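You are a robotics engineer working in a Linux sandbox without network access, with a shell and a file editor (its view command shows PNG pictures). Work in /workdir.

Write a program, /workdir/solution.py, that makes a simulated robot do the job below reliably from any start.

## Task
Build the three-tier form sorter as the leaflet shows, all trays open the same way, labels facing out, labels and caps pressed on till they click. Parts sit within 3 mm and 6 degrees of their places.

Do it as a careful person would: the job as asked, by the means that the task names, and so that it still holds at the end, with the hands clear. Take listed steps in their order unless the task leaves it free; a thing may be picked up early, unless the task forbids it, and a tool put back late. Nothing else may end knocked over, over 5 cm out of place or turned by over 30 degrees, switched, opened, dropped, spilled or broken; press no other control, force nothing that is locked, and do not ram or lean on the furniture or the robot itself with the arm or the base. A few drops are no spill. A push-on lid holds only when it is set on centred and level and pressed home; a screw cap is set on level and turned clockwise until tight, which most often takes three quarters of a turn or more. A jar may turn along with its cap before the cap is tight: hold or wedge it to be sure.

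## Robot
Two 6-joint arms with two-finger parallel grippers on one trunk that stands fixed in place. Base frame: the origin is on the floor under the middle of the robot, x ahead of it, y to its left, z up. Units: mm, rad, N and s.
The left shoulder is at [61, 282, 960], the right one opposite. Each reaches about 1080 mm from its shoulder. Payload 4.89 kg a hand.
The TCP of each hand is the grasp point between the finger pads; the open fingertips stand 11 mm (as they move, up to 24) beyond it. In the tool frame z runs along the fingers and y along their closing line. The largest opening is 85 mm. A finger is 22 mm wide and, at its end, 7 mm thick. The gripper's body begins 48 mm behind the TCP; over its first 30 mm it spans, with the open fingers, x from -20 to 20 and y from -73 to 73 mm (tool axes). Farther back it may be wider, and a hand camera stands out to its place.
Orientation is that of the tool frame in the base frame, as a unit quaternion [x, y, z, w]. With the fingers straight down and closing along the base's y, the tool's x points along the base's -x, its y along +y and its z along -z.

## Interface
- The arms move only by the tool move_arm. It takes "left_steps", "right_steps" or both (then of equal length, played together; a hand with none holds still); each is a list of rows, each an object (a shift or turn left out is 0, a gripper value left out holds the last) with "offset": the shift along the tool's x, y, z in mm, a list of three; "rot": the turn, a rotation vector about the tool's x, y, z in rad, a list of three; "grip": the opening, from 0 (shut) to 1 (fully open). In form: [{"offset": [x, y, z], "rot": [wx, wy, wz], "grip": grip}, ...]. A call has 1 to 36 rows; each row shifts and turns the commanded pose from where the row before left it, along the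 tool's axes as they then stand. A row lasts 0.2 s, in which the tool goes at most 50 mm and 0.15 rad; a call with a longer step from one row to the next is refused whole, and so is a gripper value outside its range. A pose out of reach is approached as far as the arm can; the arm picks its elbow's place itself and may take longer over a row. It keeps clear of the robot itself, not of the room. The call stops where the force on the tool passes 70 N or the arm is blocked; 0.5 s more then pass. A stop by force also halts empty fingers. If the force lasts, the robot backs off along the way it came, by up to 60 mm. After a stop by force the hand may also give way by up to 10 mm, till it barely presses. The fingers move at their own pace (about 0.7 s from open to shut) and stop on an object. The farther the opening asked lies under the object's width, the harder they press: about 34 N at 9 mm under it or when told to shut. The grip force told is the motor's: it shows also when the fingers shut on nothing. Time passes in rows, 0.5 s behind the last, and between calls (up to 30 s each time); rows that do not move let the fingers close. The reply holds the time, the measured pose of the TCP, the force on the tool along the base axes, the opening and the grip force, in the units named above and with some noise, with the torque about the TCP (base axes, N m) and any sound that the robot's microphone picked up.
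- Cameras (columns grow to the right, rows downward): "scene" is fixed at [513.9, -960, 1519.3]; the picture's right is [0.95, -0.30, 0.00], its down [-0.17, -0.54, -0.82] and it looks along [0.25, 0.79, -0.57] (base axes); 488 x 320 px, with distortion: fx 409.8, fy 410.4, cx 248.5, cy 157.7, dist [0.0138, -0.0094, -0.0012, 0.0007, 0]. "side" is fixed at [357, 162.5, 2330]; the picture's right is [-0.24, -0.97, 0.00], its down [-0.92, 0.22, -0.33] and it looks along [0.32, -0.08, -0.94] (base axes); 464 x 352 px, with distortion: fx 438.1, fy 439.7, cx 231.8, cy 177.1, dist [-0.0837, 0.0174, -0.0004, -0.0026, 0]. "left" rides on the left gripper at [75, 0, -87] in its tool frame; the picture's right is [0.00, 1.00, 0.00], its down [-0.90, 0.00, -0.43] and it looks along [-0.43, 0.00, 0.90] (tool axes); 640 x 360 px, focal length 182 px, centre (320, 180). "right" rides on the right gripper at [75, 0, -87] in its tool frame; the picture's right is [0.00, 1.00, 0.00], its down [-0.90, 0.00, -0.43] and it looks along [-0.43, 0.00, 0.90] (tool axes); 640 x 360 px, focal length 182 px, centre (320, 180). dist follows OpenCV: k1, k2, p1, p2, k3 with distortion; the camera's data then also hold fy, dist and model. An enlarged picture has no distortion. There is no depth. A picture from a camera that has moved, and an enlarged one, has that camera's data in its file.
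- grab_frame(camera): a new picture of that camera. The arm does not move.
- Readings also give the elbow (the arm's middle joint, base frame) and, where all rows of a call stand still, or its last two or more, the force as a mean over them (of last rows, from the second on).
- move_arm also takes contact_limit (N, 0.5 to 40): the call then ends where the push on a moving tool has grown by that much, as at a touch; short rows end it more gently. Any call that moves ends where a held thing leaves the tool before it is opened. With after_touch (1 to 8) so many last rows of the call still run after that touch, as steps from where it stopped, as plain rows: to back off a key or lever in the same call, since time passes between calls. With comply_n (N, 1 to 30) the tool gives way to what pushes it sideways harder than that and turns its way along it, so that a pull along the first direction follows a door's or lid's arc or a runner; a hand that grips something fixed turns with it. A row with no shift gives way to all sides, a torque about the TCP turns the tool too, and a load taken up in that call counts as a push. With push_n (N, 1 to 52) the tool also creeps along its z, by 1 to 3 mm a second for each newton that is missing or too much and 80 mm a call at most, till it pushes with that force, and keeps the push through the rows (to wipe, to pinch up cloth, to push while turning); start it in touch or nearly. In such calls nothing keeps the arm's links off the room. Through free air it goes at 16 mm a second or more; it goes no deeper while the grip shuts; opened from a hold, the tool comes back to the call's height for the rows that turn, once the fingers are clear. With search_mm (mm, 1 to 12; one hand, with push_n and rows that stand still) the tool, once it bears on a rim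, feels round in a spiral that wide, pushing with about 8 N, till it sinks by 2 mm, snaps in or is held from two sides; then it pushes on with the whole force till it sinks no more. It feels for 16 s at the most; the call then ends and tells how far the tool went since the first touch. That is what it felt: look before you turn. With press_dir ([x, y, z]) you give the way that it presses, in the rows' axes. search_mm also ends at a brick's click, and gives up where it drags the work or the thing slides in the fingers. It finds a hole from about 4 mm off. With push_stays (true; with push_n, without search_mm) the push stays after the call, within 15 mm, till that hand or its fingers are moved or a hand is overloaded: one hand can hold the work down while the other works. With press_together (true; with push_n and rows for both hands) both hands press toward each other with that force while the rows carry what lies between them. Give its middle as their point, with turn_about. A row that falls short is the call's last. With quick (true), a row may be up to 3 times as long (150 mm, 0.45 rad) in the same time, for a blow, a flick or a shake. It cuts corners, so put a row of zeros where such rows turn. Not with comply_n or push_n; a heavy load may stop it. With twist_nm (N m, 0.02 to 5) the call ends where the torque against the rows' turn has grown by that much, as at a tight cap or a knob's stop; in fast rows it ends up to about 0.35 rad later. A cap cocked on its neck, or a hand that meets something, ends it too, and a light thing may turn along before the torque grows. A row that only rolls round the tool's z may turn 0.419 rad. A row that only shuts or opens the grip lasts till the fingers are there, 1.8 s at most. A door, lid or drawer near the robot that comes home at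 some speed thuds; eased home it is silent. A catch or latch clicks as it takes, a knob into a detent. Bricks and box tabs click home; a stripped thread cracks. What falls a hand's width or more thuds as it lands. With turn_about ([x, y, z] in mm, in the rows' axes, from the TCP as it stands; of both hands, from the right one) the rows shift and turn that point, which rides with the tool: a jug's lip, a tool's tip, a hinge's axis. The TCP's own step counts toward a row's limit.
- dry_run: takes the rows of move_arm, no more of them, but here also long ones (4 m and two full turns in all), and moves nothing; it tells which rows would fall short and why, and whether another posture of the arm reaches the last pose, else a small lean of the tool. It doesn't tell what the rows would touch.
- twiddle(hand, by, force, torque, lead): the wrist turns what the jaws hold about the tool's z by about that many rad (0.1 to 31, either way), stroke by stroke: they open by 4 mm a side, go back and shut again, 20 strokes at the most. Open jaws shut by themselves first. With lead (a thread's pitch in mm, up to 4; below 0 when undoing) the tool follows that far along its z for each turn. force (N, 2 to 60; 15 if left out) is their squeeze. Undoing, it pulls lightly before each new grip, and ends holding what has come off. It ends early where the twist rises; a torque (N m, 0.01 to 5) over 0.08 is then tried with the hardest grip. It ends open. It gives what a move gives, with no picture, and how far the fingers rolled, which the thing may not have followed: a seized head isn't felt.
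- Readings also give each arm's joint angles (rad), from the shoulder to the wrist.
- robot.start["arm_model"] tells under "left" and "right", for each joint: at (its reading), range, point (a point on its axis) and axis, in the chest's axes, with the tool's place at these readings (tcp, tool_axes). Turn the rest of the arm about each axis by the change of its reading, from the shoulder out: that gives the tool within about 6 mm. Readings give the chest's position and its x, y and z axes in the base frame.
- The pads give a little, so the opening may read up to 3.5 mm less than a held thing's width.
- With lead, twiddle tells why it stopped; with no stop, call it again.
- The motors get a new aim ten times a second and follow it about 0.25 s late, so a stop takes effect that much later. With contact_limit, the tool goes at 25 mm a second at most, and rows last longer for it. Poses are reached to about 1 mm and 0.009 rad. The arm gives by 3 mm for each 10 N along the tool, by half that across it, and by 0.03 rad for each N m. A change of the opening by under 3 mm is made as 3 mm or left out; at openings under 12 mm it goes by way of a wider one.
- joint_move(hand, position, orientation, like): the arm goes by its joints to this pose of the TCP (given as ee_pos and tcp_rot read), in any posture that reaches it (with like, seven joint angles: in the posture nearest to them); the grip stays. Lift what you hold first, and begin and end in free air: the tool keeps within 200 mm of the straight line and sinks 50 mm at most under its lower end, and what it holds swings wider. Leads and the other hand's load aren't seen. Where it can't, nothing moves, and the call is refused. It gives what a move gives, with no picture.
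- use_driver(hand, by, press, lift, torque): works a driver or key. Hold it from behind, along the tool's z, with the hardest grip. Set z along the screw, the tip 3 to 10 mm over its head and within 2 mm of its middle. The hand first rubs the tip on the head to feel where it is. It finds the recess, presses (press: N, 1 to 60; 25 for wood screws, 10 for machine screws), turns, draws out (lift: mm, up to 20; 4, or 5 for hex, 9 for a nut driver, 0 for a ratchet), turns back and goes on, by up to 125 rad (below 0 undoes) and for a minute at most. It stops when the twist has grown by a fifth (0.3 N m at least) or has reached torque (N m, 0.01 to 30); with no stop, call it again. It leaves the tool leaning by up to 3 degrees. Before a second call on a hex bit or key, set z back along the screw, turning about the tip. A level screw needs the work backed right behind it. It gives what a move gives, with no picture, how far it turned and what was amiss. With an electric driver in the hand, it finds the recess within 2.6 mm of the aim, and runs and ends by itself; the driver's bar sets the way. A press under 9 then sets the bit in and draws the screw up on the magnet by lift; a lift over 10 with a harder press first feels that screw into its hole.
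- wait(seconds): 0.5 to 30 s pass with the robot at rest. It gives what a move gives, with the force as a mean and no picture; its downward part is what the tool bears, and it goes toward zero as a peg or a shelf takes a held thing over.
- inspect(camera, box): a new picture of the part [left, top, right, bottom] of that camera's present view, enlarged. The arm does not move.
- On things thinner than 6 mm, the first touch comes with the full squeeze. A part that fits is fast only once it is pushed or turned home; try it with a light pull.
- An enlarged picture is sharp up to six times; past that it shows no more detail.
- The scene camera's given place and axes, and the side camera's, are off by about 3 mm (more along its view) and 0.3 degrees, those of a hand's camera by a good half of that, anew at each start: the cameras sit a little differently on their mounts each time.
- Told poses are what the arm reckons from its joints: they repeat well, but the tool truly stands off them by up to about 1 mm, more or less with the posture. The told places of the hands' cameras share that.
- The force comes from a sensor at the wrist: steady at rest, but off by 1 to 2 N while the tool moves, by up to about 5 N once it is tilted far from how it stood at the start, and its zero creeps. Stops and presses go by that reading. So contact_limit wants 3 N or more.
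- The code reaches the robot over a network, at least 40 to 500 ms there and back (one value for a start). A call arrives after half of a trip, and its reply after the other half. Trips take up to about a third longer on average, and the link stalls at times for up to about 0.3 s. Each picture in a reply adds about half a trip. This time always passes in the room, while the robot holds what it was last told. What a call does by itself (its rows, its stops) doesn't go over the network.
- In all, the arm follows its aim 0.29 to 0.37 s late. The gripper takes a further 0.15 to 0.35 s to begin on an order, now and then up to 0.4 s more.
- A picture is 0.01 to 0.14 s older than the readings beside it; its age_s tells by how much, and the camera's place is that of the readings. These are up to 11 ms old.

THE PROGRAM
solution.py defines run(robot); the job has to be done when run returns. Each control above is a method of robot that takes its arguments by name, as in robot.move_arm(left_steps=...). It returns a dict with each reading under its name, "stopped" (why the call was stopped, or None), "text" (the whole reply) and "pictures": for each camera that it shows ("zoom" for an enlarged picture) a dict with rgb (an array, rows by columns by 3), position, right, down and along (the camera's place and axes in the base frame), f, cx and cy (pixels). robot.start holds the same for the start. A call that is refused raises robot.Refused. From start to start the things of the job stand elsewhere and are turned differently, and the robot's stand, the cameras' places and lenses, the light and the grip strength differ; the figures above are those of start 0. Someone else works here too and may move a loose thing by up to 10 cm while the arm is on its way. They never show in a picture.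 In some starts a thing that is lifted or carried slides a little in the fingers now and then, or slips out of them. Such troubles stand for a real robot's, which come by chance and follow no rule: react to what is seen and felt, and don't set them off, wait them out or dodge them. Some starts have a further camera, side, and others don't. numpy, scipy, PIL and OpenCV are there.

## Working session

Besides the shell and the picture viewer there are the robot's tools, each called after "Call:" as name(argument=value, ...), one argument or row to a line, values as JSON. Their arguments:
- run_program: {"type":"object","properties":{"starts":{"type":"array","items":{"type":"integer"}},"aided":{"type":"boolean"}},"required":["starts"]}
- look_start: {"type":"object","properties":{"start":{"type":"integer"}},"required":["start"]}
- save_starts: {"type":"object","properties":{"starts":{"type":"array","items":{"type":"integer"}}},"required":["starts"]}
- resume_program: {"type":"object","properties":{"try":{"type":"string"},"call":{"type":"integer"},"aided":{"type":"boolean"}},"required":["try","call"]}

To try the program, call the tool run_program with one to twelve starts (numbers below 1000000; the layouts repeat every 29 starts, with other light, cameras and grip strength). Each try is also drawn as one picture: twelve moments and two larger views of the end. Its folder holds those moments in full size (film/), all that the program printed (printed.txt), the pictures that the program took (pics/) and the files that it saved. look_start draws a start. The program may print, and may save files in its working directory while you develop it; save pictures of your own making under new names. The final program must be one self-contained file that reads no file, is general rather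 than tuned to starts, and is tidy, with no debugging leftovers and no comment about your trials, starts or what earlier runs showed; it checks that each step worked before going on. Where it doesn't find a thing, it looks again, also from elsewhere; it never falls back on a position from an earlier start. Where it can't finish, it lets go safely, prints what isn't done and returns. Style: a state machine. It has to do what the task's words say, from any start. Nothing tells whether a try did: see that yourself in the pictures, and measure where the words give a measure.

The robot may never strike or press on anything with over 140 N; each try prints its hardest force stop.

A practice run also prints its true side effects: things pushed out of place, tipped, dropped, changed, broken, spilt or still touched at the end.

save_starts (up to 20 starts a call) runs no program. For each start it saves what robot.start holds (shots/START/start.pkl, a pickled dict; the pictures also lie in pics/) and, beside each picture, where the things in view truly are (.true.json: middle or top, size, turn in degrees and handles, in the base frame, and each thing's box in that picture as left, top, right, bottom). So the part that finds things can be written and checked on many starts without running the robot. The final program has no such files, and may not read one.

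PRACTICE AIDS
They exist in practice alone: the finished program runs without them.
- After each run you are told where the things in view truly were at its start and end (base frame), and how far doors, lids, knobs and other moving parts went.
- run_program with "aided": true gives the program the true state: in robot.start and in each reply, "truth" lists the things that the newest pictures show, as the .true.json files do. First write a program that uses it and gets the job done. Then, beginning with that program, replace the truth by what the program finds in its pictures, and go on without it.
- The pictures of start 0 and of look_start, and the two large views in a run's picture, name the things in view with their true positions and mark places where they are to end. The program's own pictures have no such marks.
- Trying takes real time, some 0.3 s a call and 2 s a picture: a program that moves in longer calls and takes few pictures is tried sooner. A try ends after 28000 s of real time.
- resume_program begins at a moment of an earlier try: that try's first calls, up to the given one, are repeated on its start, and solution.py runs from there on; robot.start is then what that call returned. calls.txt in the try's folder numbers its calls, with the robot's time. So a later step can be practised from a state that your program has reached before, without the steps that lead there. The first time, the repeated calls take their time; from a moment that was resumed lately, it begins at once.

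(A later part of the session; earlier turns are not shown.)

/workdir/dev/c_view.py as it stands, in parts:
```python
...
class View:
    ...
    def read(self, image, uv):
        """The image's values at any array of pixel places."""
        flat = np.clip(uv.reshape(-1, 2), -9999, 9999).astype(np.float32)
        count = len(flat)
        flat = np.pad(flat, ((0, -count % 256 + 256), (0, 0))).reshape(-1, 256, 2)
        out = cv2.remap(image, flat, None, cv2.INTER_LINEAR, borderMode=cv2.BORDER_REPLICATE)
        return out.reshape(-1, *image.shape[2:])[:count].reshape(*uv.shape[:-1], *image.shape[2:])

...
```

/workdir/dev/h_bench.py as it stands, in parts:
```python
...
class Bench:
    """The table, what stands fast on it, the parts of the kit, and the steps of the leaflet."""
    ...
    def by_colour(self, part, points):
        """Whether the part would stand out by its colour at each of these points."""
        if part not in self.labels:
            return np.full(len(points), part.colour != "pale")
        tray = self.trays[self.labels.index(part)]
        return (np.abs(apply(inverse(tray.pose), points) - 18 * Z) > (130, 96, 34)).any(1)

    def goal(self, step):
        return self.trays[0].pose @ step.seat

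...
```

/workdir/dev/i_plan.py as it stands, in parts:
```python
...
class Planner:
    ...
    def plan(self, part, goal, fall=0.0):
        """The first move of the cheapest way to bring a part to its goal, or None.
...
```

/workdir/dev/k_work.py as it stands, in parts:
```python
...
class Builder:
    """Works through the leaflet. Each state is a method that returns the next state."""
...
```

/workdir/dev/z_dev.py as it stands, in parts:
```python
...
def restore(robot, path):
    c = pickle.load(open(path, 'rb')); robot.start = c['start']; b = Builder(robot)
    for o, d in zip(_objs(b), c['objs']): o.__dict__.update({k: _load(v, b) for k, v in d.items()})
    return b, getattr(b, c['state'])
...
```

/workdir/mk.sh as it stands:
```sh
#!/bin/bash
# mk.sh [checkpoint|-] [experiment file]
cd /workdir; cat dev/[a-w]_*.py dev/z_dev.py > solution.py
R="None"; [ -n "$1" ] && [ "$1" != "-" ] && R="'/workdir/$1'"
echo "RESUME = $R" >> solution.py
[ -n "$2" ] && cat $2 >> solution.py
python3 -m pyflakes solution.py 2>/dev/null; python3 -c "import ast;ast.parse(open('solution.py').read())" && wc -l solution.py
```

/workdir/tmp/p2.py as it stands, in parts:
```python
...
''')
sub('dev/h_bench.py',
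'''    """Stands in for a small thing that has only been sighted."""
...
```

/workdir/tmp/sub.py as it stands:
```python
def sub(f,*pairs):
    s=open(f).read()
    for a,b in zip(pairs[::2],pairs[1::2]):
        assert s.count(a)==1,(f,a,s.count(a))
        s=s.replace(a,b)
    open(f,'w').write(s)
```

```bash
cd /workdir && cat dev/j_eyes.py
```

```text
# ----------------------------------------------------------------- looking

OVERVIEWS = [((620, 230, 1050), 0.35), ((540, 190, 1130), 0.5), ((680, 260, 1100), 0.25)]
PARKING = (420, 300, 1070)
PATCHES = {"label": (9, 330, 2600), "cap": (11, 130, 1000), "tray": (20, 6000, 200000)}
SEARCH_SPOTS = [(0, 0, 0), (-190, 0, 0), (190, 0, 0)] + [
    (x, side * y, 0) for x in (-105, 105) for y in (170, 360, 520) for side in (-1, 1)]


class Eyes:
    """Takes the hands' cameras to where they are needed and keeps the bench up to date."""

    def __init__(self, bench, arms, planner):
        self.bench, self.arms, self.planner = bench, arms, planner
        self.duds = []

    def view(self, arm, point=None, radius=0.0):
        picture = arm.picture(point, radius)
        hands = [(hand_shape(round(min(each.opening + 0.8, 85))), each.pose) for each in self.arms]
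        return View(picture, told_camera(picture) @ arm.trim, hands)

    def bring(self, arm, pose, opening=None):
        """Takes an arm to a pose by a free way."""
        if opening is not None and abs(opening - arm.opening) < 3:
            opening = None
        arm.travel(self.planner.route(arm, pose, opening), opening)

    def park(self, arm):
        """Takes an arm out of the way; a load keeps its lean."""
        place = np.array(PARKING) * (1, arm.kinematics.side, 1)
        if np.linalg.norm(arm.pose[:3, 3] - place) > 20:
            roll = arm.kinematics.solve(arm.pose)[0][0, 5]
            upright = turn(Z * np.clip(roll, -1.5, 1.5) * -arm.kinematics.side) @ DOWN
            self.bring(arm, frame(place, upright) if arm.load is None
                       else frame(place + (190, 0, -60), arm.pose[:3, :3]))

    def look_from(self, point, distance, merit, *without):
        """Brings the handier camera to bear on a point; gives the arm, or None."""
        bodies = self.bench.solids(*without) + self.bench.backdrop
        for arm in sorted(self.arms, key=lambda each: -each.kinematics.side * point[1]):
            if arm.load is None:
                if self.planner.other(arm).load is None:
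                    self.park(self.planner.other(arm))
                pose = self.planner.vantage(arm, point, distance, merit, bodies)
                if pose is not None:
                    self.bring(arm, pose)
                    return arm
        return None

    def overview(self, attempt):
        """Takes each free hand high over the table's front; gives these arms."""
        place, pitch = OVERVIEWS[attempt % len(OVERVIEWS)]
        for arm in sorted(self.arms, key=lambda each: each.load is None):
            if arm.load is None:
                self.bring(arm, frame(np.array(place) * (1, arm.kinematics.side, 1), turn(-Y * pitch) @ DOWN), 85)
            else:
                self.park(arm)
        return [arm for arm in self.arms if arm.load is None]

    def review(self, attempt):
        """Makes sure where the tower and the trays on the racks stand."""
        bench = self.bench
        views = [self.view(arm) for arm in self.overview(attempt)]
        for tray in bench.trays[bench.trays.index(bench.top_tray()):]:
            if tray.pose is None or (tray.stray and tray.seat is None):
                continue
            pose = self.refit(tray, views, (3, 3, 0.5, 0, 0, 0.02), 0.55)
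            if pose is None:
                pose = find_tray(tray, views, tray.pose[2, 3])
            if tray.seat is None:
                tray.pose, tray.sure = pose, pose is not None
            elif pose is not None:
                bench.move_tower(pose)

    def survey(self, attempt):
        """Finds the table, the trays, the racks with what they hold, and the loose parts."""
        bench = self.bench
        for arm in self.overview(attempt):
            arm.calibrate()
        views = [self.view(arm) for arm in self.arms]
        bench.table = find_table(views, TABLE_HEIGHT)
        bench.ground = [(Shape([[(0, 750), (-1200, 0), (-40, 0)]], pitch=5000), bench.table)]
        bench.backdrop = find_backdrop(views, bench.table, 385)
        for part in bench.parts:
            part.lose()
        for tray, level in zip(bench.trays, TABLE_HEIGHT + np.array([0, BOARD_TOP, BOARD_TOP])):
            tray.pose, tray.sure = find_tray(tray, views, level), True
            if tray.pose is None:
                raise Setback(f"the {tray.name} is not seen")
            tray.homes["rack"] = tray.pose
        for side in (-1, 1):
            views += self.survey_rack(side, attempt)
        self.sight(views)
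        keep('survey', part='', views=views, bodies=bench.solids(), pose=None)

    def survey_rack(self, side, attempt):
        bench, views = self.bench, []
        along, across = bench.table[:3, 0], bench.table[:3, 1]
        base = bench.trays[0].pose[:3, 3]
        middle = base + side * 410 * across + 30 * Z
        for lean in (-0.45, 0.3):
            wanted = unit(Z + lean * along - side * 0.2 * (1 + attempt) * across)
            arm = self.look_from(middle, 280, lambda way: 6 * way @ wanted)
            if arm is not None:
                views += [self.view(arm, middle + step * along, 95) for step in (-80, 80)]
        views += [self.view(arm)] if arm is not None else []
        guess = find_rack(views, bench.table, base, side)
        if guess is None:
            raise Setback("a rack is not seen")
        rack = fit(rack_shape(side), guess, views, (4, 4, 0.3, 0, 0, 0.02), bench.solids()).pose
        bench.ground.append((rack_shape(side), rack))
        stock = [(bench.risers, frame((x, 0, RAIL_TOP + 20)), 2) for x in RAIL_RISERS]
        stock += [(bench.caps, frame((x, 0, RAIL_TOP + 7)), 2) for x in RAIL_CAPS]
        stock += [([bench.divider], flat_frame(0, -HOLDER_Y, BOARD_TOP + 20, np.pi / 2), 15)] * (side < 0)
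        for parts, slot, play in stock:
            part = next((each for each in parts if each.pose is None), None)
            if part is not None:
                found = fit(part.shape, rack @ slot, views, (play, 2, 0.5, 0, 0, 0), bench.solids(), rack[:3, :3])
                note("stock", part.name, found.pose, found.share, found.count, self.painted(part, found.pose, views))
                if found.share > 0.45 and self.painted(part, found.pose, views) > 0.6:
                    part.pose, part.sure, part.homes["rack"] = found.pose, True, found.pose
        return views

    def painted(self, part, pose, views):
        """The share of a part's visible bulk that shows its colour."""
        if part.colour == "pale":
            return 1.0
        points = apply(pose, part.shape.points * (0.8, 0.8, 0) + 4 * Z if part in self.bench.trays
                       else 0.75 * part.shape.points)
        shown = [view.shows(part.colour, points[view.sees(points, self.bench.solids(part))]) for view in views]
        return float(np.concatenate(shown).mean()) if sum(map(len, shown)) > 5 else 0.0

    def sightings(self, part, views):
        """Places where the views show a patch like the part that no known thing accounts for."""
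        bench = self.bench
        known = [apply(other.pose, other.shape.points) for other in bench.things()
                 if other.sure and (other.colour == part.colour or other is bench.divider)]
        shape, pose = bench.backdrop[1]
        known.append(apply(pose, shape.points[shape.points[:, 0] < 0] * (0, 1, 0.95) + (0, 0, 14)))
        points = []
        for view in views:
            for uv in view.blobs(part.colour, TABLE_HEIGHT + 12, *PATCHES[part.name.split()[-1]], known):
                ray = view.rays(uv)
                point = bench.surface(view.eye, ray)
                if point is not None and point[2] > TABLE_HEIGHT - 2:
                    point = point + ray * 9 / min(ray[2], -0.3)
                    if self.worth_a_look(part, point):
                        points.append(point)
        places, points = [], np.reshape(points, (-1, 3))
        while len(points):
            near = np.linalg.norm(points[:, None] - points, axis=2) < 1.1 * part.shape.size
            group = near[near.sum(1).argmax()]
            places.append((int(group.sum()), points[group].mean(0)))
            points = points[~group]
        return places

    def worth_a_look(self, part, point):
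        """Whether a point is open from above, and neither a like part's place nor tried before."""
        bench = self.bench
        taken = [other.pose[:3, 3] for other in bench.things(part) if other.name == part.name]
        return (clearance(point[None, None], 0.0, bench.backdrop, 1.0)[0] > -12
                and all(np.linalg.norm(point - other) > 14 for other in self.duds + taken)
                and (part in bench.trays or bench.levels(point[None], part)[0] < point[2] + 35))

    def sight(self, views):
        """Gives rough places to those labels and caps that have none."""
        bench = self.bench
        for parts in [[label] for label in bench.labels] + [bench.caps]:
            missing = [part for part in parts if part.pose is None]
            for count, point in self.sightings(missing[0], views) if missing else ():
                note("sighting", parts[0].name, count, point)
                if missing and count >= 2 and self.worth_a_look(missing[0], point):
                    missing.pop(0).pose = frame(point)

    def leads(self, part, spot, views, least):
        """Points round a spot at which the views may show the part, the likeliest first."""
        bench, points = self.bench, []
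        if part.colour != "pale":
            points += [point for _, point in self.sightings(part, views)]
        spots = open_spots(bench.solids(), spot, 135, round(3 * grain(part.shape.size)))
        spots = spots[~bench.by_colour(part, spots) & (clearance(spots[:, None], 0.0, bench.backdrop) > 20)]
        if len(spots) and len(views) > 1:
            found = spot_by_edges(part, spots, views, bench.solids())
            note("by edges", *[x for merit, pose in found[:3] for x in (merit, pose[:3, 3])])
            points += [pose[:3, 3] for merit, pose in found[:3] if merit > least]
        return points

    def search(self, part, attempt):
        """Looks for a part, first where it was last seen and then ever farther from there."""
        bench, tower = self.bench, self.bench.trays[0].pose
        start = apply(bench.table, (250, -250, 0)) if part.last_seen is None else part.last_seen
        spots = [start] + sorted(apply(tower, SEARCH_SPOTS), key=lambda spot: np.linalg.norm(spot - start))
        self.duds = []
        for spot in np.array(spots):
            spot[2] = max(bench.levels(spot[None])[0], TABLE_HEIGHT) + 8
            outward = unit((spot - tower[:3, 3] - X) * (1, 1, 0))
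            views = []
            for side in (-1, 1):
                wanted = unit(Z + 0.45 * turn(Z * side * (1.0 + 0.4 * (attempt % 3))) @ outward)
                arm = self.look_from(spot, 280, lambda way: 6 * way @ wanted)
                if arm is not None:
                    views.append(self.view(arm, spot, 110 + part.shape.size))
            keep("search", part=part.name, views=views, bodies=bench.solids(), pose=None, spot=spot)
            if self.at_home(part, views):
                return
            for point in self.leads(part, spot, views, 1.7 - 0.3 * attempt):
                if self.worth_a_look(part, point):
                    part.pose = frame(point)
                    self.examine(part)
                    if part.sure:
                        return

    def at_home(self, part, views):
        """Whether the views show the part in a hole or a slot that takes it; its pose is then set."""
        for home in part.homes.values():
            spread = (6, 6, 2, 0, 0, 0) if part.shape.round else (3, 14, 2, 0, 0.02, 0.02)
            found = fit(part.shape, home, views, spread, self.bench.solids(part), home[:3, :3])
            note("at home", part.name, found.pose[:3, 3] - home[:3, 3], found.share, found.count)
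            if found.share > 0.56 and found.count > 120 and self.painted(part, found.pose, views) > 0.6:
                part.pose, part.sure, part.doubtful = found.pose, True, False
                return True
        return False

    def examine(self, part):
        """Looks at a sighted part from several sides, till it is clear how it lies or that it isn't there."""
        bench, views, guess = self.bench, [], None
        point, size = part.pose[:3, 3].copy(), max(part.shape.size, 32)

        def merit(way):
            apart = min([angle_between(way, view.eye - point) for view in views] + [0.9])
            sideways = 0.0 if guess is None else abs(way @ guess.pose[:3, 2])
            return 2 * apart + sideways - 2 * abs(angle_between(way, Z) - 0.62)

        for _ in range(5):
            arm = self.look_from(point, 145 + 1.25 * size, merit, part)
            if arm is None:
                break
            views.append(self.view(arm, point, size + 30))
            if len(views) >= 3:
                if self.at_home(part, views):
                    return
                guess = self.recognise(part, views)
                if guess is None or not part.doubtful:
                    break
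        keep("examine", part=part.name, point=point, views=views, bodies=bench.solids(part), pose=part.pose)
        if guess is None:
            self.duds.append(point)
            part.lose()
        self.sight(views)
        for other in bench.things(part):
            if not other.sure and np.linalg.norm(other.pose[:3, 3] - point) < 50:
                self.recognise(other, views)
                other.sure = other.sure and not other.doubtful

    def recognise(self, part, views):
        """Takes the pose that the views show for a sighted part; gives the Guess, or None."""
        bench, point, size = self.bench, part.pose[:3, 3], part.shape.size
        bodies = bench.solids(part)
        spots = open_spots(bodies, point, size + 25, round(3 * grain(size)))
        guess = identify(part, point, spots, views, bodies, bench.by_colour(part, point[None])[0])
        if guess is None or guess.merit < 1.5:
            note("unrecognised", part.name, point, guess and guess.merit)
            part.sure = False
            return None
        pose, part.doubtful = bench.settled(part, guess.pose), guess.margin < 0.12
        if part in bench.labels:
            facing = label_facing(part, pose, views, bodies)
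            pose, part.doubtful = (pose, True) if facing is None else (facing, False)
        elif part in bench.caps:
            part.doubtful |= np.abs(pose[2, :3]).max() < 0.9999 and not part.laid_out
        part.pose, part.sure = pose, True
        note("recognised", part.name, part.pose, guess.merit, guess.margin, guess.flat, part.doubtful)
        return guess

    def refit(self, part, views, spread, least=0.35):
        """Fits a part where it is thought to be; gives the pose, or None if it isn't there."""
        found = fit(part.shape, part.pose, views, spread, self.bench.solids(part))
        painted = self.painted(part, found.pose, views)
        note("refit", part.name, found.pose[:3, 3] - part.pose[:3, 3], rotvec(found.pose[:3, :3] @ part.pose[:3, :3].T), found.share, found.count, painted)
        keep("refit", part=part.name, views=views, prior=part.pose, pose=found.pose, bodies=self.bench.solids(part))
        return found.pose if found.share > least and found.count > 12 and painted > 0.4 else None

    def close_view(self, arm, part, margin=15):
        """What a hand sees of a part that it holds or stands over."""
        return self.view(arm, None if part.shape.size > 50 else part.pose[:3, 3], part.shape.size + margin)

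    def line_up(self, arm, support, from_aside):
        """Looks at the arm's load near its seat, and gives the pose of the tray that takes it."""
        part, spread = arm.load, (4, 4, 1, 0.004, 0.004, 0.02)
        whole = self.view(arm)
        if part in self.bench.trays:
            corners = sorted(apply(support.pose, [(x, y, TRAY_HEIGHT) for x, y in HOLES]),
                             key=lambda corner: -np.linalg.norm(corner - part.pose[:3, 3]))
            views, close = [whole] + [self.view(arm, corner, 60) for corner in corners[:2]], [whole]
        else:
            close = [self.view(arm, part.pose[:3, 3] - Z * (0.4 * part.kind.entry + 5), part.shape.size + 16)]
            views = [whole, *close]
        found = self.refit(support, views, spread, 0.45)
        if found is None:
            raise Setback(f"the {support.name} is not where it was")
        aside = self.side_views(arm) if from_aside else []
        seen = self.refit(support, aside, spread, 0.45) if aside else None
        for view in aside if seen is not None else ():
            view.move(found @ inverse(seen) @ view.camera)
            close.append(view)
        self.in_hand(arm, close)
        return found

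    def side_views(self, arm):
        """What the other hand sees of this arm's load and of what lies under it."""
        part, along = arm.load, self.bench.table[:3, 0]
        across = -arm.kinematics.side * self.bench.table[:3, 1]
        tray = part in self.bench.trays
        point = part.pose[:3, 3] + (90 * across - 15 * Z) * tray
        wanted = unit(across + 0.8 * Z - 0.3 * along)
        helper = self.look_from(point, 240, lambda way: 5 * way @ wanted, part)
        if helper is None:
            return []
        if tray:
            return [self.view(helper, point - 30 * across + step * along, 85) for step in (-55, 55)]
        return [self.view(helper), self.view(helper, point, part.shape.size + 25)]

    def in_hand(self, arm, views):
        """Brings the hold on the arm's load up to date; it may have turned or slid down in the fingers."""
        part, bodies = arm.load, self.bench.solids(arm.load)
        pose, pads = arm.pose @ inverse(arm.hold), apply(arm.pose, (0, 0, finger_tip(arm.opening) - 8))
        down = (arm.pose - raised(arm.pose, 1.0))[:3, 3]
        play, droop = (1.0, 0.03) if part in self.bench.trays else (0.3, 0.01)

        def fitted(slide, shift, angle):
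            return fit(part.shape, shifted(pose, slide * down), views, (shift, play, shift, droop, angle, 0.01),
                       bodies, arm.pose[:3, :3], pads)

        close = fitted(0, 1.2, 0.01 if part in self.bench.labels else 0.04)
        slides = np.arange(0, min(part.shape.size, 36), 6)
        wide = [fitted(slide, 4.5, 0.2) for slide in slides]
        gains = [found.share - close.share - 0.14 - 0.002 * slide for found, slide in zip(wide, slides)]
        found = wide[np.argmax(gains)] if max(gains) > 0 else close
        D = inverse(arm.pose) @ found.pose @ arm.hold
        note("in hand", part.name, D[:3, 3], rotvec(D[:3, :3]), close.share, max(w.share for w in wide), found.count, np.array([w.share * 100 for w in wide]).round())
        keep("hand", part=part.name, views=views, prior=pose, pose=found.pose, bodies=[], tool=arm.pose, opening=arm.opening)
        if found.share < 0.36:
            raise Setback(f"the {part.name} is not seen in the hand")
        part.pose, arm.hold = found.pose, inverse(found.pose) @ arm.pose
```

```bash
cd /workdir && cat dev/k_work.py dev/z_dev.py
```

```text
# ------------------------------------------------------- the state machine

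HOVER = 45.0
MOST_SETBACKS, MOST_MOVES, MOST_LOOKS, MOST_SEARCHES = 12, 14, 30, 3
NUDGES = [(0, 0, 0), (0, 0, 0), (1.3, 0, 0), (-1.3, 0, 0), (0, 1.5, 0), (0, -1.5, 0)]
CLICK_FORCES, SEATING_FORCES = (18, 30, 42, 52, 52), (15,)


class Builder:
    """Works through the leaflet. Each state is a method that returns the next state."""

    def __init__(self, robot):
        self.robot = robot
        self.bench = Bench()
        self.arms = [Arm(robot, hand) for hand in HANDS]
        self.planner = Planner(self.bench, self.arms)
        self.eyes = Eyes(self.bench, self.arms, self.planner)
        self.todo = list(self.bench.steps)
        self.count = collections.Counter()
        self.part = self.move = self.origin = self.place = None
        self.felt_home = False

    def run(self, state):
        while state is not None:
            checkpoint(self, state)
            try:
                state = state()
            except (Setback, self.robot.Refused) as setback:
                print(f"Setback: {setback}")
                note("SETBACK", setback)
                self.count["setbacks"] += 1
                state = self.recover if self.count["setbacks"] <= MOST_SETBACKS else self.give_up

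    def survey(self):
        self.eyes.survey(self.count["setbacks"])
        self.bench.trays[0].seat = np.eye(4)
        self.count.clear()
        return self.choose

    def choose(self):
        """Picks the part for the next step, a stray one first, and what is to be done with it."""
        if not self.todo:
            return self.finish
        if self.count["moves"] > MOST_MOVES or self.count["looks"] > MOST_LOOKS:
            return self.give_up
        bench, step = self.bench, self.todo[0]
        goal = bench.goal(step)
        loose = sorted((part for part in step.choices if part.seat is None), key=lambda part: not part.stray)
        known = [part for part in loose if part.pose is not None]
        for part in loose:
            part.homes["seat"] = goal
            if part.pose is None and (not known or (part.stray and not self.count["searches"])):
                self.part = part
                return self.search if self.count["searches"] < MOST_SEARCHES else self.give_up
        aside = goal[:3, 3] + 4 * (goal[1, 3] - bench.trays[0].pose[1, 3]) * Y
        for self.part in sorted(known, key=lambda part: (not part.stray, np.linalg.norm(part.pose[:3, 3] - aside))):
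            state = self.next_for(self.part, goal)
            if state is not None:
                return state
        for part in known:
            part.sure = False
        raise Setback(f"no way is found to take the {step.name}")

    def next_for(self, part, goal):
        """The state that brings this part nearer to its goal, or None."""
        planner = self.planner
        if not part.sure:
            return self.examine
        if not part.doubtful and self.in_seat(part, goal):
            self.felt_home = False
            return self.press
        move = None if part.doubtful else planner.plan(part, goal) or planner.plan(part, goal, 4.0)
        if move is None or move.risk > 4:
            for other in self.bench.things():
                if not other.sure and gap_between(other.pose, part.pose)[0] < 50 + other.shape.size:
                    self.part = other
                    return self.examine
            if move is None or not part.laid_out:
                rough = planner.fishing(part)
                if move is None or (rough is not None and rough.risk < move.risk - 2.5):
                    move = rough
        if move is None or (move.risk > 7.5 and self.count["moves"] > 2):
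            if self.count["drags"] < 4 and planner.dragging(part) is not None:
                return self.drag
        if move is None:
            return None
        note("move", self.todo[0].name, move.arm.hand, move.risk, move.width, move.final, move.pick, move.place)
        self.move, self.count["tries"] = move, 0
        self.count["moves"] += 1
        return self.fetch

    def in_seat(self, part, goal):
        """Whether the part is in its seat, or on its way down into it."""
        offsets = part.offsets(goal)
        return (np.abs(offsets[:, :2]).max() < 4.5
                and -4.5 < offsets[:, 2].min() and offsets[:, 2].max() < max(part.kind.entry - 2, 7))

    def search(self):
        self.eyes.search(self.part, self.count["searches"])
        if not self.part.sure:
            self.part.stray = self.part in self.bench.trays
            self.count["searches"] += 1
        return self.choose

    def examine(self):
        self.count["looks"] += 1
        self.eyes.examine(self.part)
        return self.choose

    def drag(self):
        """Draws a part that no hold can reach a little way out of its corner."""
        part = self.part
        arm, tool, way = self.planner.dragging(part)
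        self.count["drags"] += 1
        note("drag", arm.hand, tool, way)
        if self.touch(arm, tool, 7):
            arm.push(5, 10, 24 * way)
        part.sure = False
        arm.rise(HOVER)
        return self.choose

    def fetch(self):
        """Looks at the part once more from right over it, grips it and lifts it."""
        part, move, arm = self.part, self.move, self.move.arm
        rough = move.place is None
        spare = self.planner.spare(move.pick, move.width, self.bench.obstacles(part), 24)
        opening = min(move.width + max(spare, move.spare), 85)
        part.last_seen = part.pose[:3, 3]
        self.eyes.park(self.planner.other(arm))
        self.eyes.bring(arm, raised(move.pick, HOVER), opening)
        views = [self.eyes.close_view(arm, part)]
        spin = 0.0 if part.shape.round and abs(part.pose[2, 2]) > 0.99 else min(3 / part.shape.size, 0.1)
        found = self.eyes.refit(part, views, (3, 3, 0.4, 0.005, 0.005, spin), 0.45)
        if found is None and not (part.doubtful and self.eyes.painted(part, part.pose, views) > 0.7):
            part.sure = False
            raise Setback(f"the {part.name} is not where it was")
        found = part.pose if found is None else found
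        pick, part.pose, self.origin = found @ inverse(part.pose) @ move.pick, found, found
        arm.go(raised(pick, 22))
        met = arm.feel(pick, 8) and gap_between(arm.pose, pick)[0] > 1.5
        miss = inverse(pick) @ arm.pose
        if not met:
            arm.grip(0)
        note("gripped", met, miss[:3, 3], rotvec(miss[:3, :3]), arm.opening, arm.force)
        if met or arm.opening < 1.5 or abs(arm.opening + 0.5 - move.width) > (7 if rough else 2.4):
            self.planner.misses.append(move.pick)
            part.sure = False
            arm.grip(opening)
            arm.go(raised(pick, HOVER))
            raise Setback(f"the {part.name} was not gripped as meant")
        arm.load, arm.hold = part, move.hold @ frame(miss[:3, 3] * (1, 0, 1), turn(Y * rotvec(miss[:3, :3])))
        part.stray, part.clicked = True, False
        arm.rise(HOVER)
        if rough:
            return self.hand_over if part is self.bench.divider else self.lay_out
        return self.carry

    def hand_over(self):
        """Passes the part to the other hand, which takes it as its seat needs."""
        part, giver = self.part, self.move.arm
        pose, move = self.planner.meeting(giver, self.bench.goal(self.todo[0]))
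        taker = move.arm
        self.eyes.bring(giver, pose)
        self.eyes.bring(taker, move.pick @ frame(-90 * Z), move.width + move.spare)
        self.eyes.in_hand(giver, [self.eyes.close_view(giver, part)])
        pick = part.pose @ move.hold
        taker.go(pick @ frame(-30 * Z))
        met = taker.feel(pick, 6)
        if not met:
            taker.grip(0)
        note("taken", met, taker.opening, taker.force, giver.force)
        if met or abs(taker.opening - move.width) > 2:
            taker.grip(move.width + move.spare)
            taker.go(pick @ frame(-90 * Z))
            raise Setback(f"the {part.name} was not taken over")
        giver.load, taker.load, taker.hold, self.move = None, part, move.hold, move
        giver.grip(giver.opening + 12)
        giver.go(giver.pose @ frame(-90 * Z))
        return self.carry

    def carry(self):
        """Brings the part high over its place and looks how it sits in the fingers."""
        part, move, arm = self.part, self.move, self.move.arm
        self.eyes.park(self.planner.other(arm))
        self.place = self.planner.placing(arm, [self.bench.goal(self.todo[0]) if move.final else move.place])
        if self.place is None:
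            return self.lay_out
        self.eyes.bring(arm, shifted(self.place, Z * min(part.kind.entry + 40, HEADROOM)) @ arm.hold)
        self.eyes.in_hand(arm, [self.eyes.close_view(arm, part, 22)])
        if self.planner.gaps(arm, (self.place @ arm.hold)[None], hand_balls(round(arm.opening)))[0] < -2.5:
            return self.lay_out
        return self.line_up if move.final else self.set_down

    def line_up(self):
        """Finds the seat with the camera that sees the part. A tray hides it, so it is held aside."""
        part, arm, support = self.part, self.move.arm, self.todo[0].support
        tray = part in self.bench.trays
        aside = unit((part.pose - arm.pose)[:3, 3] @ part.pose[:3, 1] * part.pose[:3, 1]) * 70 + 24 * Z
        over = shifted(self.place, Z * (part.kind.entry + 12) + aside * tray)
        arm.go(over @ arm.hold)
        found = self.eyes.line_up(arm, support, self.count["tries"] == 1)
        self.place = found @ inverse(support.pose) @ self.place
        self.bench.move_tower(found)
        for height in (36, 14) if tray else ():
            arm.go(shifted(self.place, Z * (part.kind.entry + height)) @ arm.hold)
        return self.insert

    def insert(self):
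        """Lowers the part into its seat and lets go. Where it bears on the rim, it is lifted again."""
        part, arm, entry = self.part, self.move.arm, self.part.kind.entry
        nudge = self.place[:3, :3] @ NUDGES[self.count["tries"] % len(NUDGES)]
        tool = shifted(self.place, nudge) @ arm.hold

        def height():
            return arm.pose[2, 3] - tool[2, 3]

        arm.clicked = False
        touched = arm.feel(shifted(tool, Z * (entry + 3)), 6)
        note("over", arm.pose[:3, 3] - tool[:3, 3], rotvec(arm.pose[:3, :3] @ tool[:3, :3].T), arm.force)
        touched = touched or arm.feel(shifted(tool, -8 * Z), 5)
        note("down", touched, arm.pose[:3, 3] - tool[:3, 3], rotvec(arm.pose[:3, :3] @ tool[:3, :3].T), arm.force)
        if touched and part.shape.round and 3.5 < height() < entry + 2:
            arm.push(10, 3, search_mm=3)
            note("searched", arm.pose[:3, 3] - tool[:3, 3], arm.force)
        if not arm.clicked and not (touched and height() < entry - 2.5):
            arm.rise(entry + 25 - height())
            raise Setback(f"the {part.name} does not go in")
        part.clicked, self.felt_home = arm.clicked, abs(height()) < 2.5
        self.let_go(arm)
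        part.pose = self.place
        return self.check

    def lay_out(self):
        """Takes the load to where it can be let go: into the open, or a large part back where it came from."""
        part, arm = self.part, self.move.arm
        self.place = None
        if part.shape.size > 50:
            self.place = self.planner.placing(arm, [part.homes.get("rack", self.origin)])
        if self.place is None:
            self.place = self.planner.laying(arm)
        if self.place is None:
            raise Setback(f"no room is found for the {part.name}")
        self.move = self.move._replace(place=None, final=False)
        self.eyes.bring(arm, shifted(self.place, Z * HOVER) @ arm.hold)
        return self.set_down

    def set_down(self):
        """Lowers the part till it bears, and lets go."""
        part, arm = self.part, self.move.arm
        tool, rough = self.place @ arm.hold, self.move.place is None
        touched = not rough and arm.feel(shifted(tool, 4 * Z), 6)
        touched = touched or arm.feel(shifted(tool, -12 * Z), 4)
        note("laid", touched, arm.pose[:3, 3] - tool[:3, 3], rotvec(arm.pose[:3, :3] @ tool[:3, :3].T), arm.force)
        exact = not rough and gap_between(arm.pose, tool)[0] < 3
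        self.let_go(arm)
        part.laid_out, part.last_seen = True, part.pose[:3, 3]
        if exact:
            part.pose = self.place
        part.sure = exact and not part.shape.round
        return self.choose

    def let_go(self, arm):
        part, arm.load = arm.load, None
        arm.grip(arm.opening + self.planner.spare(arm.pose, arm.opening, self.bench.obstacles(part), 16))
        arm.go(raised(arm.pose, HOVER))

    def check(self):
        """Looks whether the part sits in its seat."""
        part, goal = self.part, self.bench.goal(self.todo[0])
        arm = min(self.arms, key=lambda each: gap_between(each.pose, goal)[0])
        found = self.eyes.refit(part, [self.eyes.close_view(arm, part)], (1.5, 1.5, 2.5, 0.03, 0.03, 0.02))
        part.pose = part.pose if found is None else found
        if not part.clicked and (found is None or not self.in_seat(part, goal)):
            part.sure = False
            raise Setback(f"the {part.name} is not seen in its seat")
        if part in self.bench.labels + self.bench.caps:
            return self.tick if part.clicked else self.press
        return self.tick if self.felt_home and part.offsets(goal)[:, 2].max() < 4.5 else self.press

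    def touch(self, arm, tool, deeper):
        """Lowers the shut fingertips to a pose and a little deeper; tells whether they met something."""
        self.eyes.park(self.planner.other(arm))
        self.eyes.bring(arm, shifted(tool, 30 * Z), 0)
        arm.grip(0)
        arm.clicked = False
        return arm.feel(shifted(tool, -deeper * Z), 4)

    def press(self):
        """Presses the part home with the shut fingertips: a label or a cap ever harder, till it clicks."""
        part, goal = self.part, self.bench.goal(self.todo[0])
        clicks = part in self.bench.labels + self.bench.caps
        self.count["moves"] += 1
        if self.count["moves"] > MOST_MOVES + 3:
            return self.give_up
        corners = [(x, y, 0) for x, y in HOLES] if part in self.bench.trays else [(0, 0, 0)]
        corner = max(corners, key=lambda each: apply(part.pose, each)[2])
        top = apply(goal, corner) + Z * part.shape.most[2]
        found = self.planner.pressing(top, self.bench.obstacles(part))
        if found is None:
            raise Setback(f"no way is found to press the {part.name}")
        arm, tool = found
        touched = self.touch(arm, tool, 5)
        note("touch", arm.hand, touched, arm.pose[:3, 3] - tool[:3, 3], arm.force)
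        for force in CLICK_FORCES if clicks else SEATING_FORCES:
            if touched and not arm.clicked and not part.clicked:
                stopped = arm.push(force, 5)
                note("pushed", force, arm.pose[:3, 3] - tool[:3, 3], arm.force, arm.clicked, stopped)
        self.felt_home = touched and arm.pose[2, 3] - tool[2, 3] < 2.5
        arm.go(shifted(tool, HOVER * Z))
        part.clicked |= arm.clicked
        if not clicks:
            part.pose = goal
            return self.check
        if not part.clicked:
            part.sure = False
            raise Setback(f"the {part.name} does not click")
        return self.tick

    def tick(self):
        step = self.todo.pop(0)
        self.part.pose, self.part.seat = self.bench.goal(step), step.seat
        self.count.clear()
        self.eyes.duds = []
        print(f"Done: {step.name}")
        return self.choose

    def recover(self):
        """Takes stock after a setback and goes on from how things stand."""
        if self.bench.trays[0].seat is None:
            return self.survey
        for arm in self.arms:
            if arm.load is not None:
                arm.grip(0)
                if arm.opening < 1.5:
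                    part, arm.load = arm.load, None
                    print(f"The {part.name} has slipped out of the {arm.hand} hand")
                    part.last_seen, part.laid_out, self.count["searches"] = part.pose[:3, 3], False, 0
                    part.lose()
                    arm.rise(80)
            if np.linalg.norm(arm.force) > 12:
                arm.rise(30)
        self.count["tries"] += 1
        if self.move is None or self.move.arm.load is None:
            self.eyes.review(self.count["setbacks"] - 1)
            return self.choose
        if self.count["tries"] == 2:
            self.eyes.review(self.count["setbacks"] - 1)
        if self.move.place is None:
            return self.hand_over if self.part is self.bench.divider and self.count["tries"] < 3 else self.lay_out
        return self.carry if self.count["tries"] < len(NUDGES) else self.lay_out

    def finish(self):
        for arm in self.arms:
            self.eyes.park(arm)
        print("The sorter is built.")

    def give_up(self):
        """Puts down what is held, takes the hands away and tells what is left to do."""
        holding = self.move is not None and self.move.arm.load is not None
        actions = [lambda: self.lay_out()()] if holding else []
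        for action in actions + [functools.partial(self.eyes.park, arm) for arm in self.arms]:
            try:
                action()
            except (Setback, self.robot.Refused) as setback:
                print(f"Setback: {setback}")
        print("Not done:", ", ".join(step.name for step in self.todo) or "the hands are not clear")


# ---- development only
import pickle, os, json, time
np.set_printoptions(precision=2, suppress=True, linewidth=200)
DEV = dict(calls=0, kept=0, clock=0.0)
def _fmt(x):
    if isinstance(x, np.ndarray):
        if x.shape == (4, 4): return f"<{x[0,3]:.1f} {x[1,3]:.1f} {x[2,3]:.1f} x{x[:3,0].round(2)} z{x[:3,2].round(2)}>"
        return str(x.round(3 if np.abs(x).max() < .2 else 1).tolist()).replace(',', '')
    if isinstance(x, (float, np.floating)): return f"{x:.2f}"
    return str(x)
def note(*a):
    open('log.txt', 'a').write(f"{DEV['calls']:4d} " + ' '.join(map(_fmt, a)) + '\n')
def _slim(v):
    return dict(jpg=cv2.imencode('.png', np.clip(np.exp(v.tone) - 14, 0, 255).round().astype(np.uint8))[1] if not hasattr(v, 'raw') else cv2.imencode('.png', v.raw)[1], f=v.f, cx=v.cx + .5, cy=v.cy + .5, camera=v.camera, blockers=[_body(b) for b in v.blockers])
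def _body(b): return (dict(b[0].__dict__), b[1])
def keep(tag, **kw):
    kw['views'] = [_slim(v) for v in kw['views']]; kw['bodies'] = [_body(b) for b in kw['bodies']]
    pickle.dump(kw, open(f"k{DEV['calls']:04d}_{tag}.pkl", 'wb'))
_vi = View.__init__
def _vinit(s, picture, *a):
    s.raw = np.ascontiguousarray(np.asarray(picture['rgb'])[..., :3]).round().clip(0, 255).astype(np.uint8); _vi(s, picture, *a)
View.__init__ = _vinit
class Counted:
    def __init__(s, r): s._r = r; s.start = r.start; s.Refused = r.Refused
    def __getattr__(s, n):
        f = getattr(s._r, n)
        def g(**kw):
            DEV['calls'] += 1
            r = f(**kw); DEV['clock'] = r.get('clock', DEV['clock']); DEV['last'] = r
            extra = {k: v for k, v in r.items() if v and k not in ('text', 'pictures', 'truth', 'clock') and not k.startswith(('left', 'right', 'chest', 'stopped in', 'stops so'))}
            if 'changed by as much' in str(extra.get('stopped')): del extra['stopped']
            if extra and n == 'move_arm': note('   reply', extra)
            return r
        return g
def _dump(o, b):
    if isinstance(o, Part): return ('P', b.bench.parts.index(o))
    if isinstance(o, Arm): return ('A', b.arms.index(o))
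    if isinstance(o, Step): return ('S', o.name)
    if isinstance(o, Shape): return ('H', dict(o.__dict__))
    if isinstance(o, Move): return ('M', [_dump(x, b) for x in o])
    if type(o) is list: return ('L', [_dump(x, b) for x in o])
    if type(o) is tuple: return ('T', [_dump(x, b) for x in o])
    return ('V', o)
def _load(t, b):
    k, o = t
    if k == 'H': s = Shape.__new__(Shape); s.__dict__.update(o); return s
    if k in 'LTM': o = [_load(x, b) for x in o]
    return dict(P=lambda: b.bench.parts[o], A=lambda: b.arms[o], S=lambda: next(s for s in b.bench.steps if s.name == o), M=lambda: Move(*o), T=lambda: tuple(o)).get(k, lambda: o)()
SKIP = ('bench', 'arms', 'planner', 'eyes', 'robot', 'kinematics', 'kind', 'shape', 'steps', 'parts')
def _objs(b): return [b, b.bench, b.eyes, *b.arms, *b.bench.parts]
def checkpoint(b, state):
    note('==', state.__name__, f"t={DEV['clock']:.0f} cpu={time.process_time():.0f}")
    pickle.dump(dict(state=state.__name__, start={k: v for k, v in b.arms[0].robot.start.items() if k != 'pictures'} | {'pictures': {k: dict(p, rgb=np.zeros(p['rgb'].shape[:2] + (0,))) for k, p in b.arms[0].robot.start['pictures'].items()}},
                     objs=[{k: _dump(v, b) for k, v in o.__dict__.items() if k not in SKIP} for o in _objs(b)]), open(f"c{DEV['calls']:04d}.pkl", 'wb'))
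    if DEV.get('until') and DEV['until'](b, state): raise SystemExit
def restore(robot, path):
    c = pickle.load(open(path, 'rb')); robot.start = c['start']; b = Builder(robot)
    for o, d in zip(_objs(b), c['objs']): o.__dict__.update({k: _load(v, b) for k, v in d.items()})
    return b, getattr(b, c['state'])
def inject(b, chances, seed=0):
    """Test hook: the program's own hand lets go in mid-carry."""
    rng = np.random.default_rng(seed + int(abs(b.arms[0].pose[0, 3]) * 10)); travel = Arm.travel; left = dict(chances)
    def t(s, legs, opening=None):
        k = s.load.name.split()[-1] if s.load is not None else None
        rows = s._rows(legs, True)
        if k in left and len(rows) > 7 and left[k][1] > 0 and rng.random() < left[k][0]:
            left[k] = (left[k][0], left[k][1] - 1); n = rng.integers(0, len(rows)); rows[n]['grip'] = min((s.opening + (30 if k == 'tray' else 14)) / 85, 1)
            s._run(rows[:n + 3]); s.robot.wait(seconds=1); note('INJECTED', s.load.name, s.load.pose[:3, 3])
            if k == 'tray': part, s.load = s.load, None; s.rise(50); s.load, s.hold = part, inverse(part.pose) @ s.pose
            raise Setback('injected drop')
        return travel(s, legs, opening)
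    Arm.travel = t
def run(robot):
    robot = Counted(robot)
    if RESUME:
        DEV['calls'] = int(RESUME[-8:-4]); b, state = restore(robot, RESUME)
    else:
        b = Builder(robot); state = b.survey
    try:
        if 'experiment' in globals(): state = experiment(b, state)
        b.run(state)
    except SystemExit: pass
```

```bash
cd /workdir && cat tmp/fake.py tmp/lib.py tmp/kv.py tmp/lg.sh tmp/hs.py tmp/sub.py; cat tmp/t16.py; ./mk.sh -
```

```text
exec(open('/workdir/tmp/lib.py').read())
class FakeRobot:
    def __init__(s,n): s.start=pickle.load(open(f'/workdir/shots/{n}/start.pkl','rb'))
def truth(n):
    T={}
    for f in glob.glob(f'/workdir/shots/{n}/pics/*.true.json'):
        for t in json.load(open(f))['things']: T[(t['name'],tuple(t['centre']))]=t
    return list(T.values())
def why(pl,p,pose=None):
    b=pl.bench; k=p.kind; B=b.obstacles(p); pose=p.pose if pose is None else pose
    tools=((pose@k.turns)[:,None]@k.holds).reshape(-1,4,4); W=np.tile(np.rint(k.widths),len(k.turns))
    h=pl.hand_costs(tools,W,B,SPARE); h0=pl.hand_costs(tools,W,b.ground[:1],SPARE); print('   hand ok',np.isfinite(h).sum(),'table only',np.isfinite(h0).sum(),'in table frame',(inverse(b.table)@pose)[:3,3].round())
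    for a in pl.arms:
        q,room=a.kinematics.solve(tools); ok=np.isfinite(h0)&(room>.04)
        print('   ',a.hand,'reach',ok.sum(),'and hand',(ok&np.isfinite(h)).sum())
        for j,(sh,P) in enumerate(B):
            if ok.any():
                n1=(clearance(*a.link_balls(q[ok]),[(sh,P)],30.)<=0).sum(); n2=(~np.isfinite(pl.hand_costs(tools[ok],W[ok],[(sh,P)],SPARE))).sum()
                if n1 or n2: print('      body',j,apply(P,sh.middle).round(),round(sh.size),'links',n1,'hand',n2)
def why2(pl,p,goal):
    b=pl.bench; k=p.kind; B=b.obstacles(p)
    c,t=pl.hold_costs(k,p.pose,k.holds,k.widths,B); ok=np.isfinite(c); print('   first',ok.sum(1))
    C=np.array([pl.hold_costs(k,s,k.holds,k.widths,B)[0] for s in pl.stages(p)]); L=pl.hold_costs(k,goal,k.holds,k.widths,B)[0]
    print('   last',np.isfinite(L).sum(1),'stage&first',np.isfinite(C+c).any((1,2)).reshape(3,-1,12).sum(2).tolist(),'stage&last',np.isfinite(C+L).any((1,2)).reshape(3,-1,12).sum(2).tolist())
import glob,sys,pickle,json,time,os
os.environ.setdefault('OPENBLAS_NUM_THREADS','1')
for _f in sorted(glob.glob('/workdir/dev/[a-w]_*.py')): exec(compile(open(_f).read(),_f,'exec'))
from PIL import Image
sys.path.insert(0,'/workdir/tmp'); from sh import sheet
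np.set_printoptions(precision=2,suppress=True,linewidth=170)
def rgb_of(v,gamma=.8): return np.clip(((np.exp(v.tone)-14).clip(0)/255)**gamma*255,0,255).astype(np.uint8)
def draw(v,items,a=None,up=1,blockers=()):
    if a is None: a=cv2.resize(rgb_of(v),None,fx=up,fy=up,interpolation=cv2.INTER_CUBIC)
    for k,(shape,pose) in enumerate(items):
        L=shape.outline(apply(inverse(pose),v.eye)); P=apply(pose,L[:,0]); P=P[v.sees(P,blockers)]
        for u in (v.project(P)+.5)*up-.5: cv2.circle(a,(int(u[0]*16),int(u[1]*16)),12,[(255,255,0),(0,255,255),(255,0,255)][k%3],-1,cv2.LINE_AA,4)
    return a
def load_png(stem):
    p=json.load(open(stem+'.json')); p['rgb']=np.array(Image.open(stem+'.png')); return p
def desc(T):
    return f"[{T[0,3]:.2f} {T[1,3]:.2f} {T[2,3]:.2f}] yaw {np.degrees(yaw_of(T)):.2f} tilt {np.degrees(angle_between(T[:3,2],Z)):.2f}"
exec(open('/workdir/tmp/fake.py').read())
def note(*a): pass
def keep(*a,**k): pass
def _shape(b):
    s=Shape.__new__(Shape); s.__dict__.update(b[0]); return (s,b[1])
def kload(f):
    k=pickle.load(open(f,'rb'))
    k['views']=[View(dict(v,rgb=cv2.imdecode(v['jpg'],1)),v['camera'],[_shape(b) for b in v['blockers']]) for v in k['views']]
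    k['bodies']=[_shape(b) for b in k['bodies']]; return k
def shape_of(name):
    return {'label':LABEL_SHAPE,'cap':CAP_SHAPE,'riser':RISER_SHAPE,'divider':DIVIDER_SHAPE,'tray':TOP_TRAY if 'red' in name else PLAIN_TRAY}[name.split()[-1]]
def kims(f,crop=False):
    k=kload(f); out=[]
    for v in k['views']:
        a=draw(v,[(shape_of(k['part']),k['pose'])] if k['pose'] is not None else [],blockers=k['bodies'])
        cv2.putText(a,f.split('/')[-2][4:]+' '+os.path.basename(f)[:-4],(135 if crop else 3,14),0,.5,(255,255,255),1)
        out.append(a[:,130:510] if crop else a)
    return out
if __name__=='__main__':
    a=sys.argv[1:]; crop=a[0]=='-c'; a=a[crop:]
    sheet([i for f in a for i in kims(f,crop)],'tmp/a.png',5 if crop else 3,320 if crop else 533)
#!/bin/bash
# lg.sh run from to
awk -v a=$2 -v b=$3 '$1>=a && $1<=b' /workdir/runs/$1/log.txt | grep -v "force on the tool changed by" | sed -e 's/ cpu=[0-9]*//' -e 's/; the commanded pose.*//' -e 's/  */ /g' | cut -c1-${4:-190}
import re,glob,sys,numpy as np,collections
np.set_printoptions(precision=3,suppress=True,linewidth=200)
D=collections.defaultdict(list)
for f in sorted(glob.glob(f'/workdir/runs/{sys.argv[1]}_start*/log.txt')):
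    for l in open(f):
        m=re.match(r'\s*(\d+) in hand (.*?) \[(.*?)\] \[(.*?)\] (.*)',l)
        if m:
            v=np.array((m[3]+' '+m[4]+' '+m[5]).split()[:9],float); k=m[2].split()[-1]; D[k].append(v)
            if np.abs(v[:3]).max()>2.5 or abs(v[4])>.09 or v[7]>v[6]+.1 or v[6]<.4: print(f.split('/')[-2][4:],l.strip())
for k,v in D.items(): v=np.array(v); print(k,len(v),'med',np.median(v,0),'mad',1.5*np.median(abs(v-np.median(v,0)),0)[:7])
def sub(f,*pairs):
    s=open(f).read()
    for a,b in zip(pairs[::2],pairs[1::2]):
        assert s.count(a)==1,(f,a,s.count(a))
        s=s.replace(a,b)
    open(f,'w').write(s)
exec(open('/workdir/tmp/kv.py').read().split("if __name__")[0])
B=Bench(); out=[]; name=sys.argv[1]; col=len(sys.argv)>2 and sys.argv[2]=='c'
for f in sorted(glob.glob('/workdir/runs/021_start*/k*_examine.pkl')):
    k=pickle.load(open(f,'rb'))
    if 'truth' not in k or name not in k['part'] or len(k['views'])<2: continue
    k=kload(f); p=next(q for q in B.parts if q.name==k['part']); t=k['truth']; t0=time.time()
    g=identify(p,k['point'],open_spots(k['bodies'],k['point'],p.shape.size,round(3*grain(p.shape.size))),k['views'],k['bodies'],col)
    if g is None: print(f[-26:-12],None); continue
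    e=g.pose[:3,3]-t['centre']; tl=np.degrees(np.arccos(abs(g.pose[2,2]))); tt=min(t['tilt'],180-t['tilt']); f=f.replace('_start',' ')+' '*0
    bad=np.abs(e).max()>2.5 or abs(tl-tt)>6
    if bad or name!='riser':
        print(f[-26:-12],t['centre'],tt,'err',e.round(1),round(tl),f"m{g.merit:.2f} {g.margin:.2f} {g.flat} {time.time()-t0:.0f}s",'BAD'*bool(bad))
    else: print(f"{g.merit:.1f}{'F'*g.flat}",end=' ')
    if bad: out+=[draw(v,[(p.shape,g.pose)],blockers=k['bodies'])[:,100:540] for v in k['views'][:2]]
if out: sheet(out[:24],'tmp/a.png',6,265)
2503 solution.py
```

```bash
cd /workdir && cat > tmp/ck.py <<'E'
exec(open('/workdir/tmp/kv.py').read().split("if __name__")[0])
_z=open('/workdir/dev/z_dev.py').read()
exec(_z[_z.index('def _fmt'):_z.index('def note')]); exec(_z[_z.index('def _dump'):_z.index('def checkpoint')]); exec(_z[_z.index('def restore'):_z.index('def inject')])
def note(*a): print('   #',*map(_fmt,a))
class FR:
    Refused=KeyError
def ck(run,call=None):
    fs=sorted(glob.glob(f'/workdir/runs/{run}/c*.pkl'))
    f=fs[-1] if call is None else [x for x in fs if int(x[-8:-4])<=call][-1]
    b,s=restore(FR(),f); print(f,s.__name__); return b
E
cat > tmp/t19.py <<'E'
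exec(open('/workdir/tmp/ck.py').read())
Builder.__getattr__=lambda s,n: (lambda:0)
t=time.time(); B=Bench(); print('bench',time.time()-t, {p.name:(len(p.kind.holds),round(p.kind.period,2)) for p in B.parts})
b=ck('020_start5',40); be=b.bench
for st in be.steps:
    for p in st.choices[:1]:
        if p.pose is not None and p.sure:
            t=time.time(); m=b.planner.plan(p,be.goal(st)); print(st.name,m is not None and (m.arm.hand,m.final),round(time.time()-t,1))
E
python3 tmp/t19.py
```

```text
bench 0.5077075958251953 {'blue tray': (176, 6.28), 'green tray': (176, 6.28), 'red tray': (176, 6.28), 'blue label': (2672, 3.14), 'green label': (2672, 3.14), 'red label': (2672, 3.14), 'riser': (706, 3.14), 'cap': (510, 6.28), 'divider': (204, 3.14)}
/workdir/runs/020_start5/c0040.pkl insert
   # plan blue label 0.92 0.43 1.34 0.85
blue label ('left', np.True_) 0.1
   # plan riser 1.26 1.09 2.35 0.79
rear left riser on the blue tray ('right', np.True_) 2.0
   # plan riser 0.97 0.15 1.12 0.84
rear right riser on the blue tray ('right', np.True_) 1.8
   # plan riser 0.80 0.59 1.39 0.74
front left riser on the blue tray ('right', np.True_) 1.9
   # plan riser 0.80 0.06 0.86 0.74
front right riser on the blue tray ('right', np.True_) 1.8
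   # plan green tray 0.81 0.06 0.87 0.69
green tray ('left', np.True_) 0.0
   # plan riser 1.26 1.17 2.42 0.79
rear left riser on the green tray ('right', np.True_) 1.4
   # plan riser 0.95 0.17 1.12 0.78
rear right riser on the green tray ('right', np.True_) 1.3
   # plan riser 0.80 0.59 1.39 0.74
front left riser on the green tray ('right', np.True_) 1.2
   # plan riser 0.80 0.06 0.86 0.74
front right riser on the green tray ('right', np.True_) 1.3
   # plan red tray 0.71 0.07 0.79 0.65
red tray ('right', np.True_) 0.0
   # plan divider 1.70 0.80 2.50 0.74
divider ('right', np.True_) 0.0
   # plan cap 3.33 1.31 4.64 1.98
rear left cap on the red tray ('right', np.True_) 0.5
   # plan cap 2.90 0.30 3.20 2.03
rear right cap on the red tray ('right', np.True_) 0.5
   # plan cap 2.24 0.63 2.86 1.76
front left cap on the red tray ('right', np.True_) 0.5
   # plan cap 2.24 0.06 2.30 1.76
front right cap on the red tray ('right', np.True_) 0.5
```

```bash
cd /workdir && python3 - <<'E'
exec(open('tmp/sub.py').read())
sub('dev/h_bench.py','''        if part not in self.labels:
            return np.full(len(points), part.colour != "pale")
        tray = self.trays[self.labels.index(part)]
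''','''        tray = self.trays[self.labels.index(part)] if part in self.labels else None
        if tray is None or tray.pose is None:
            return np.full(len(points), part.colour != "pale")
''')
E
./mk.sh -; df -h /workdir | tail -1; du -sh runs
```

```text
2503 solution.py
/dev/vda        252G  3.4G   78G   5% /
1.9G	runs
```

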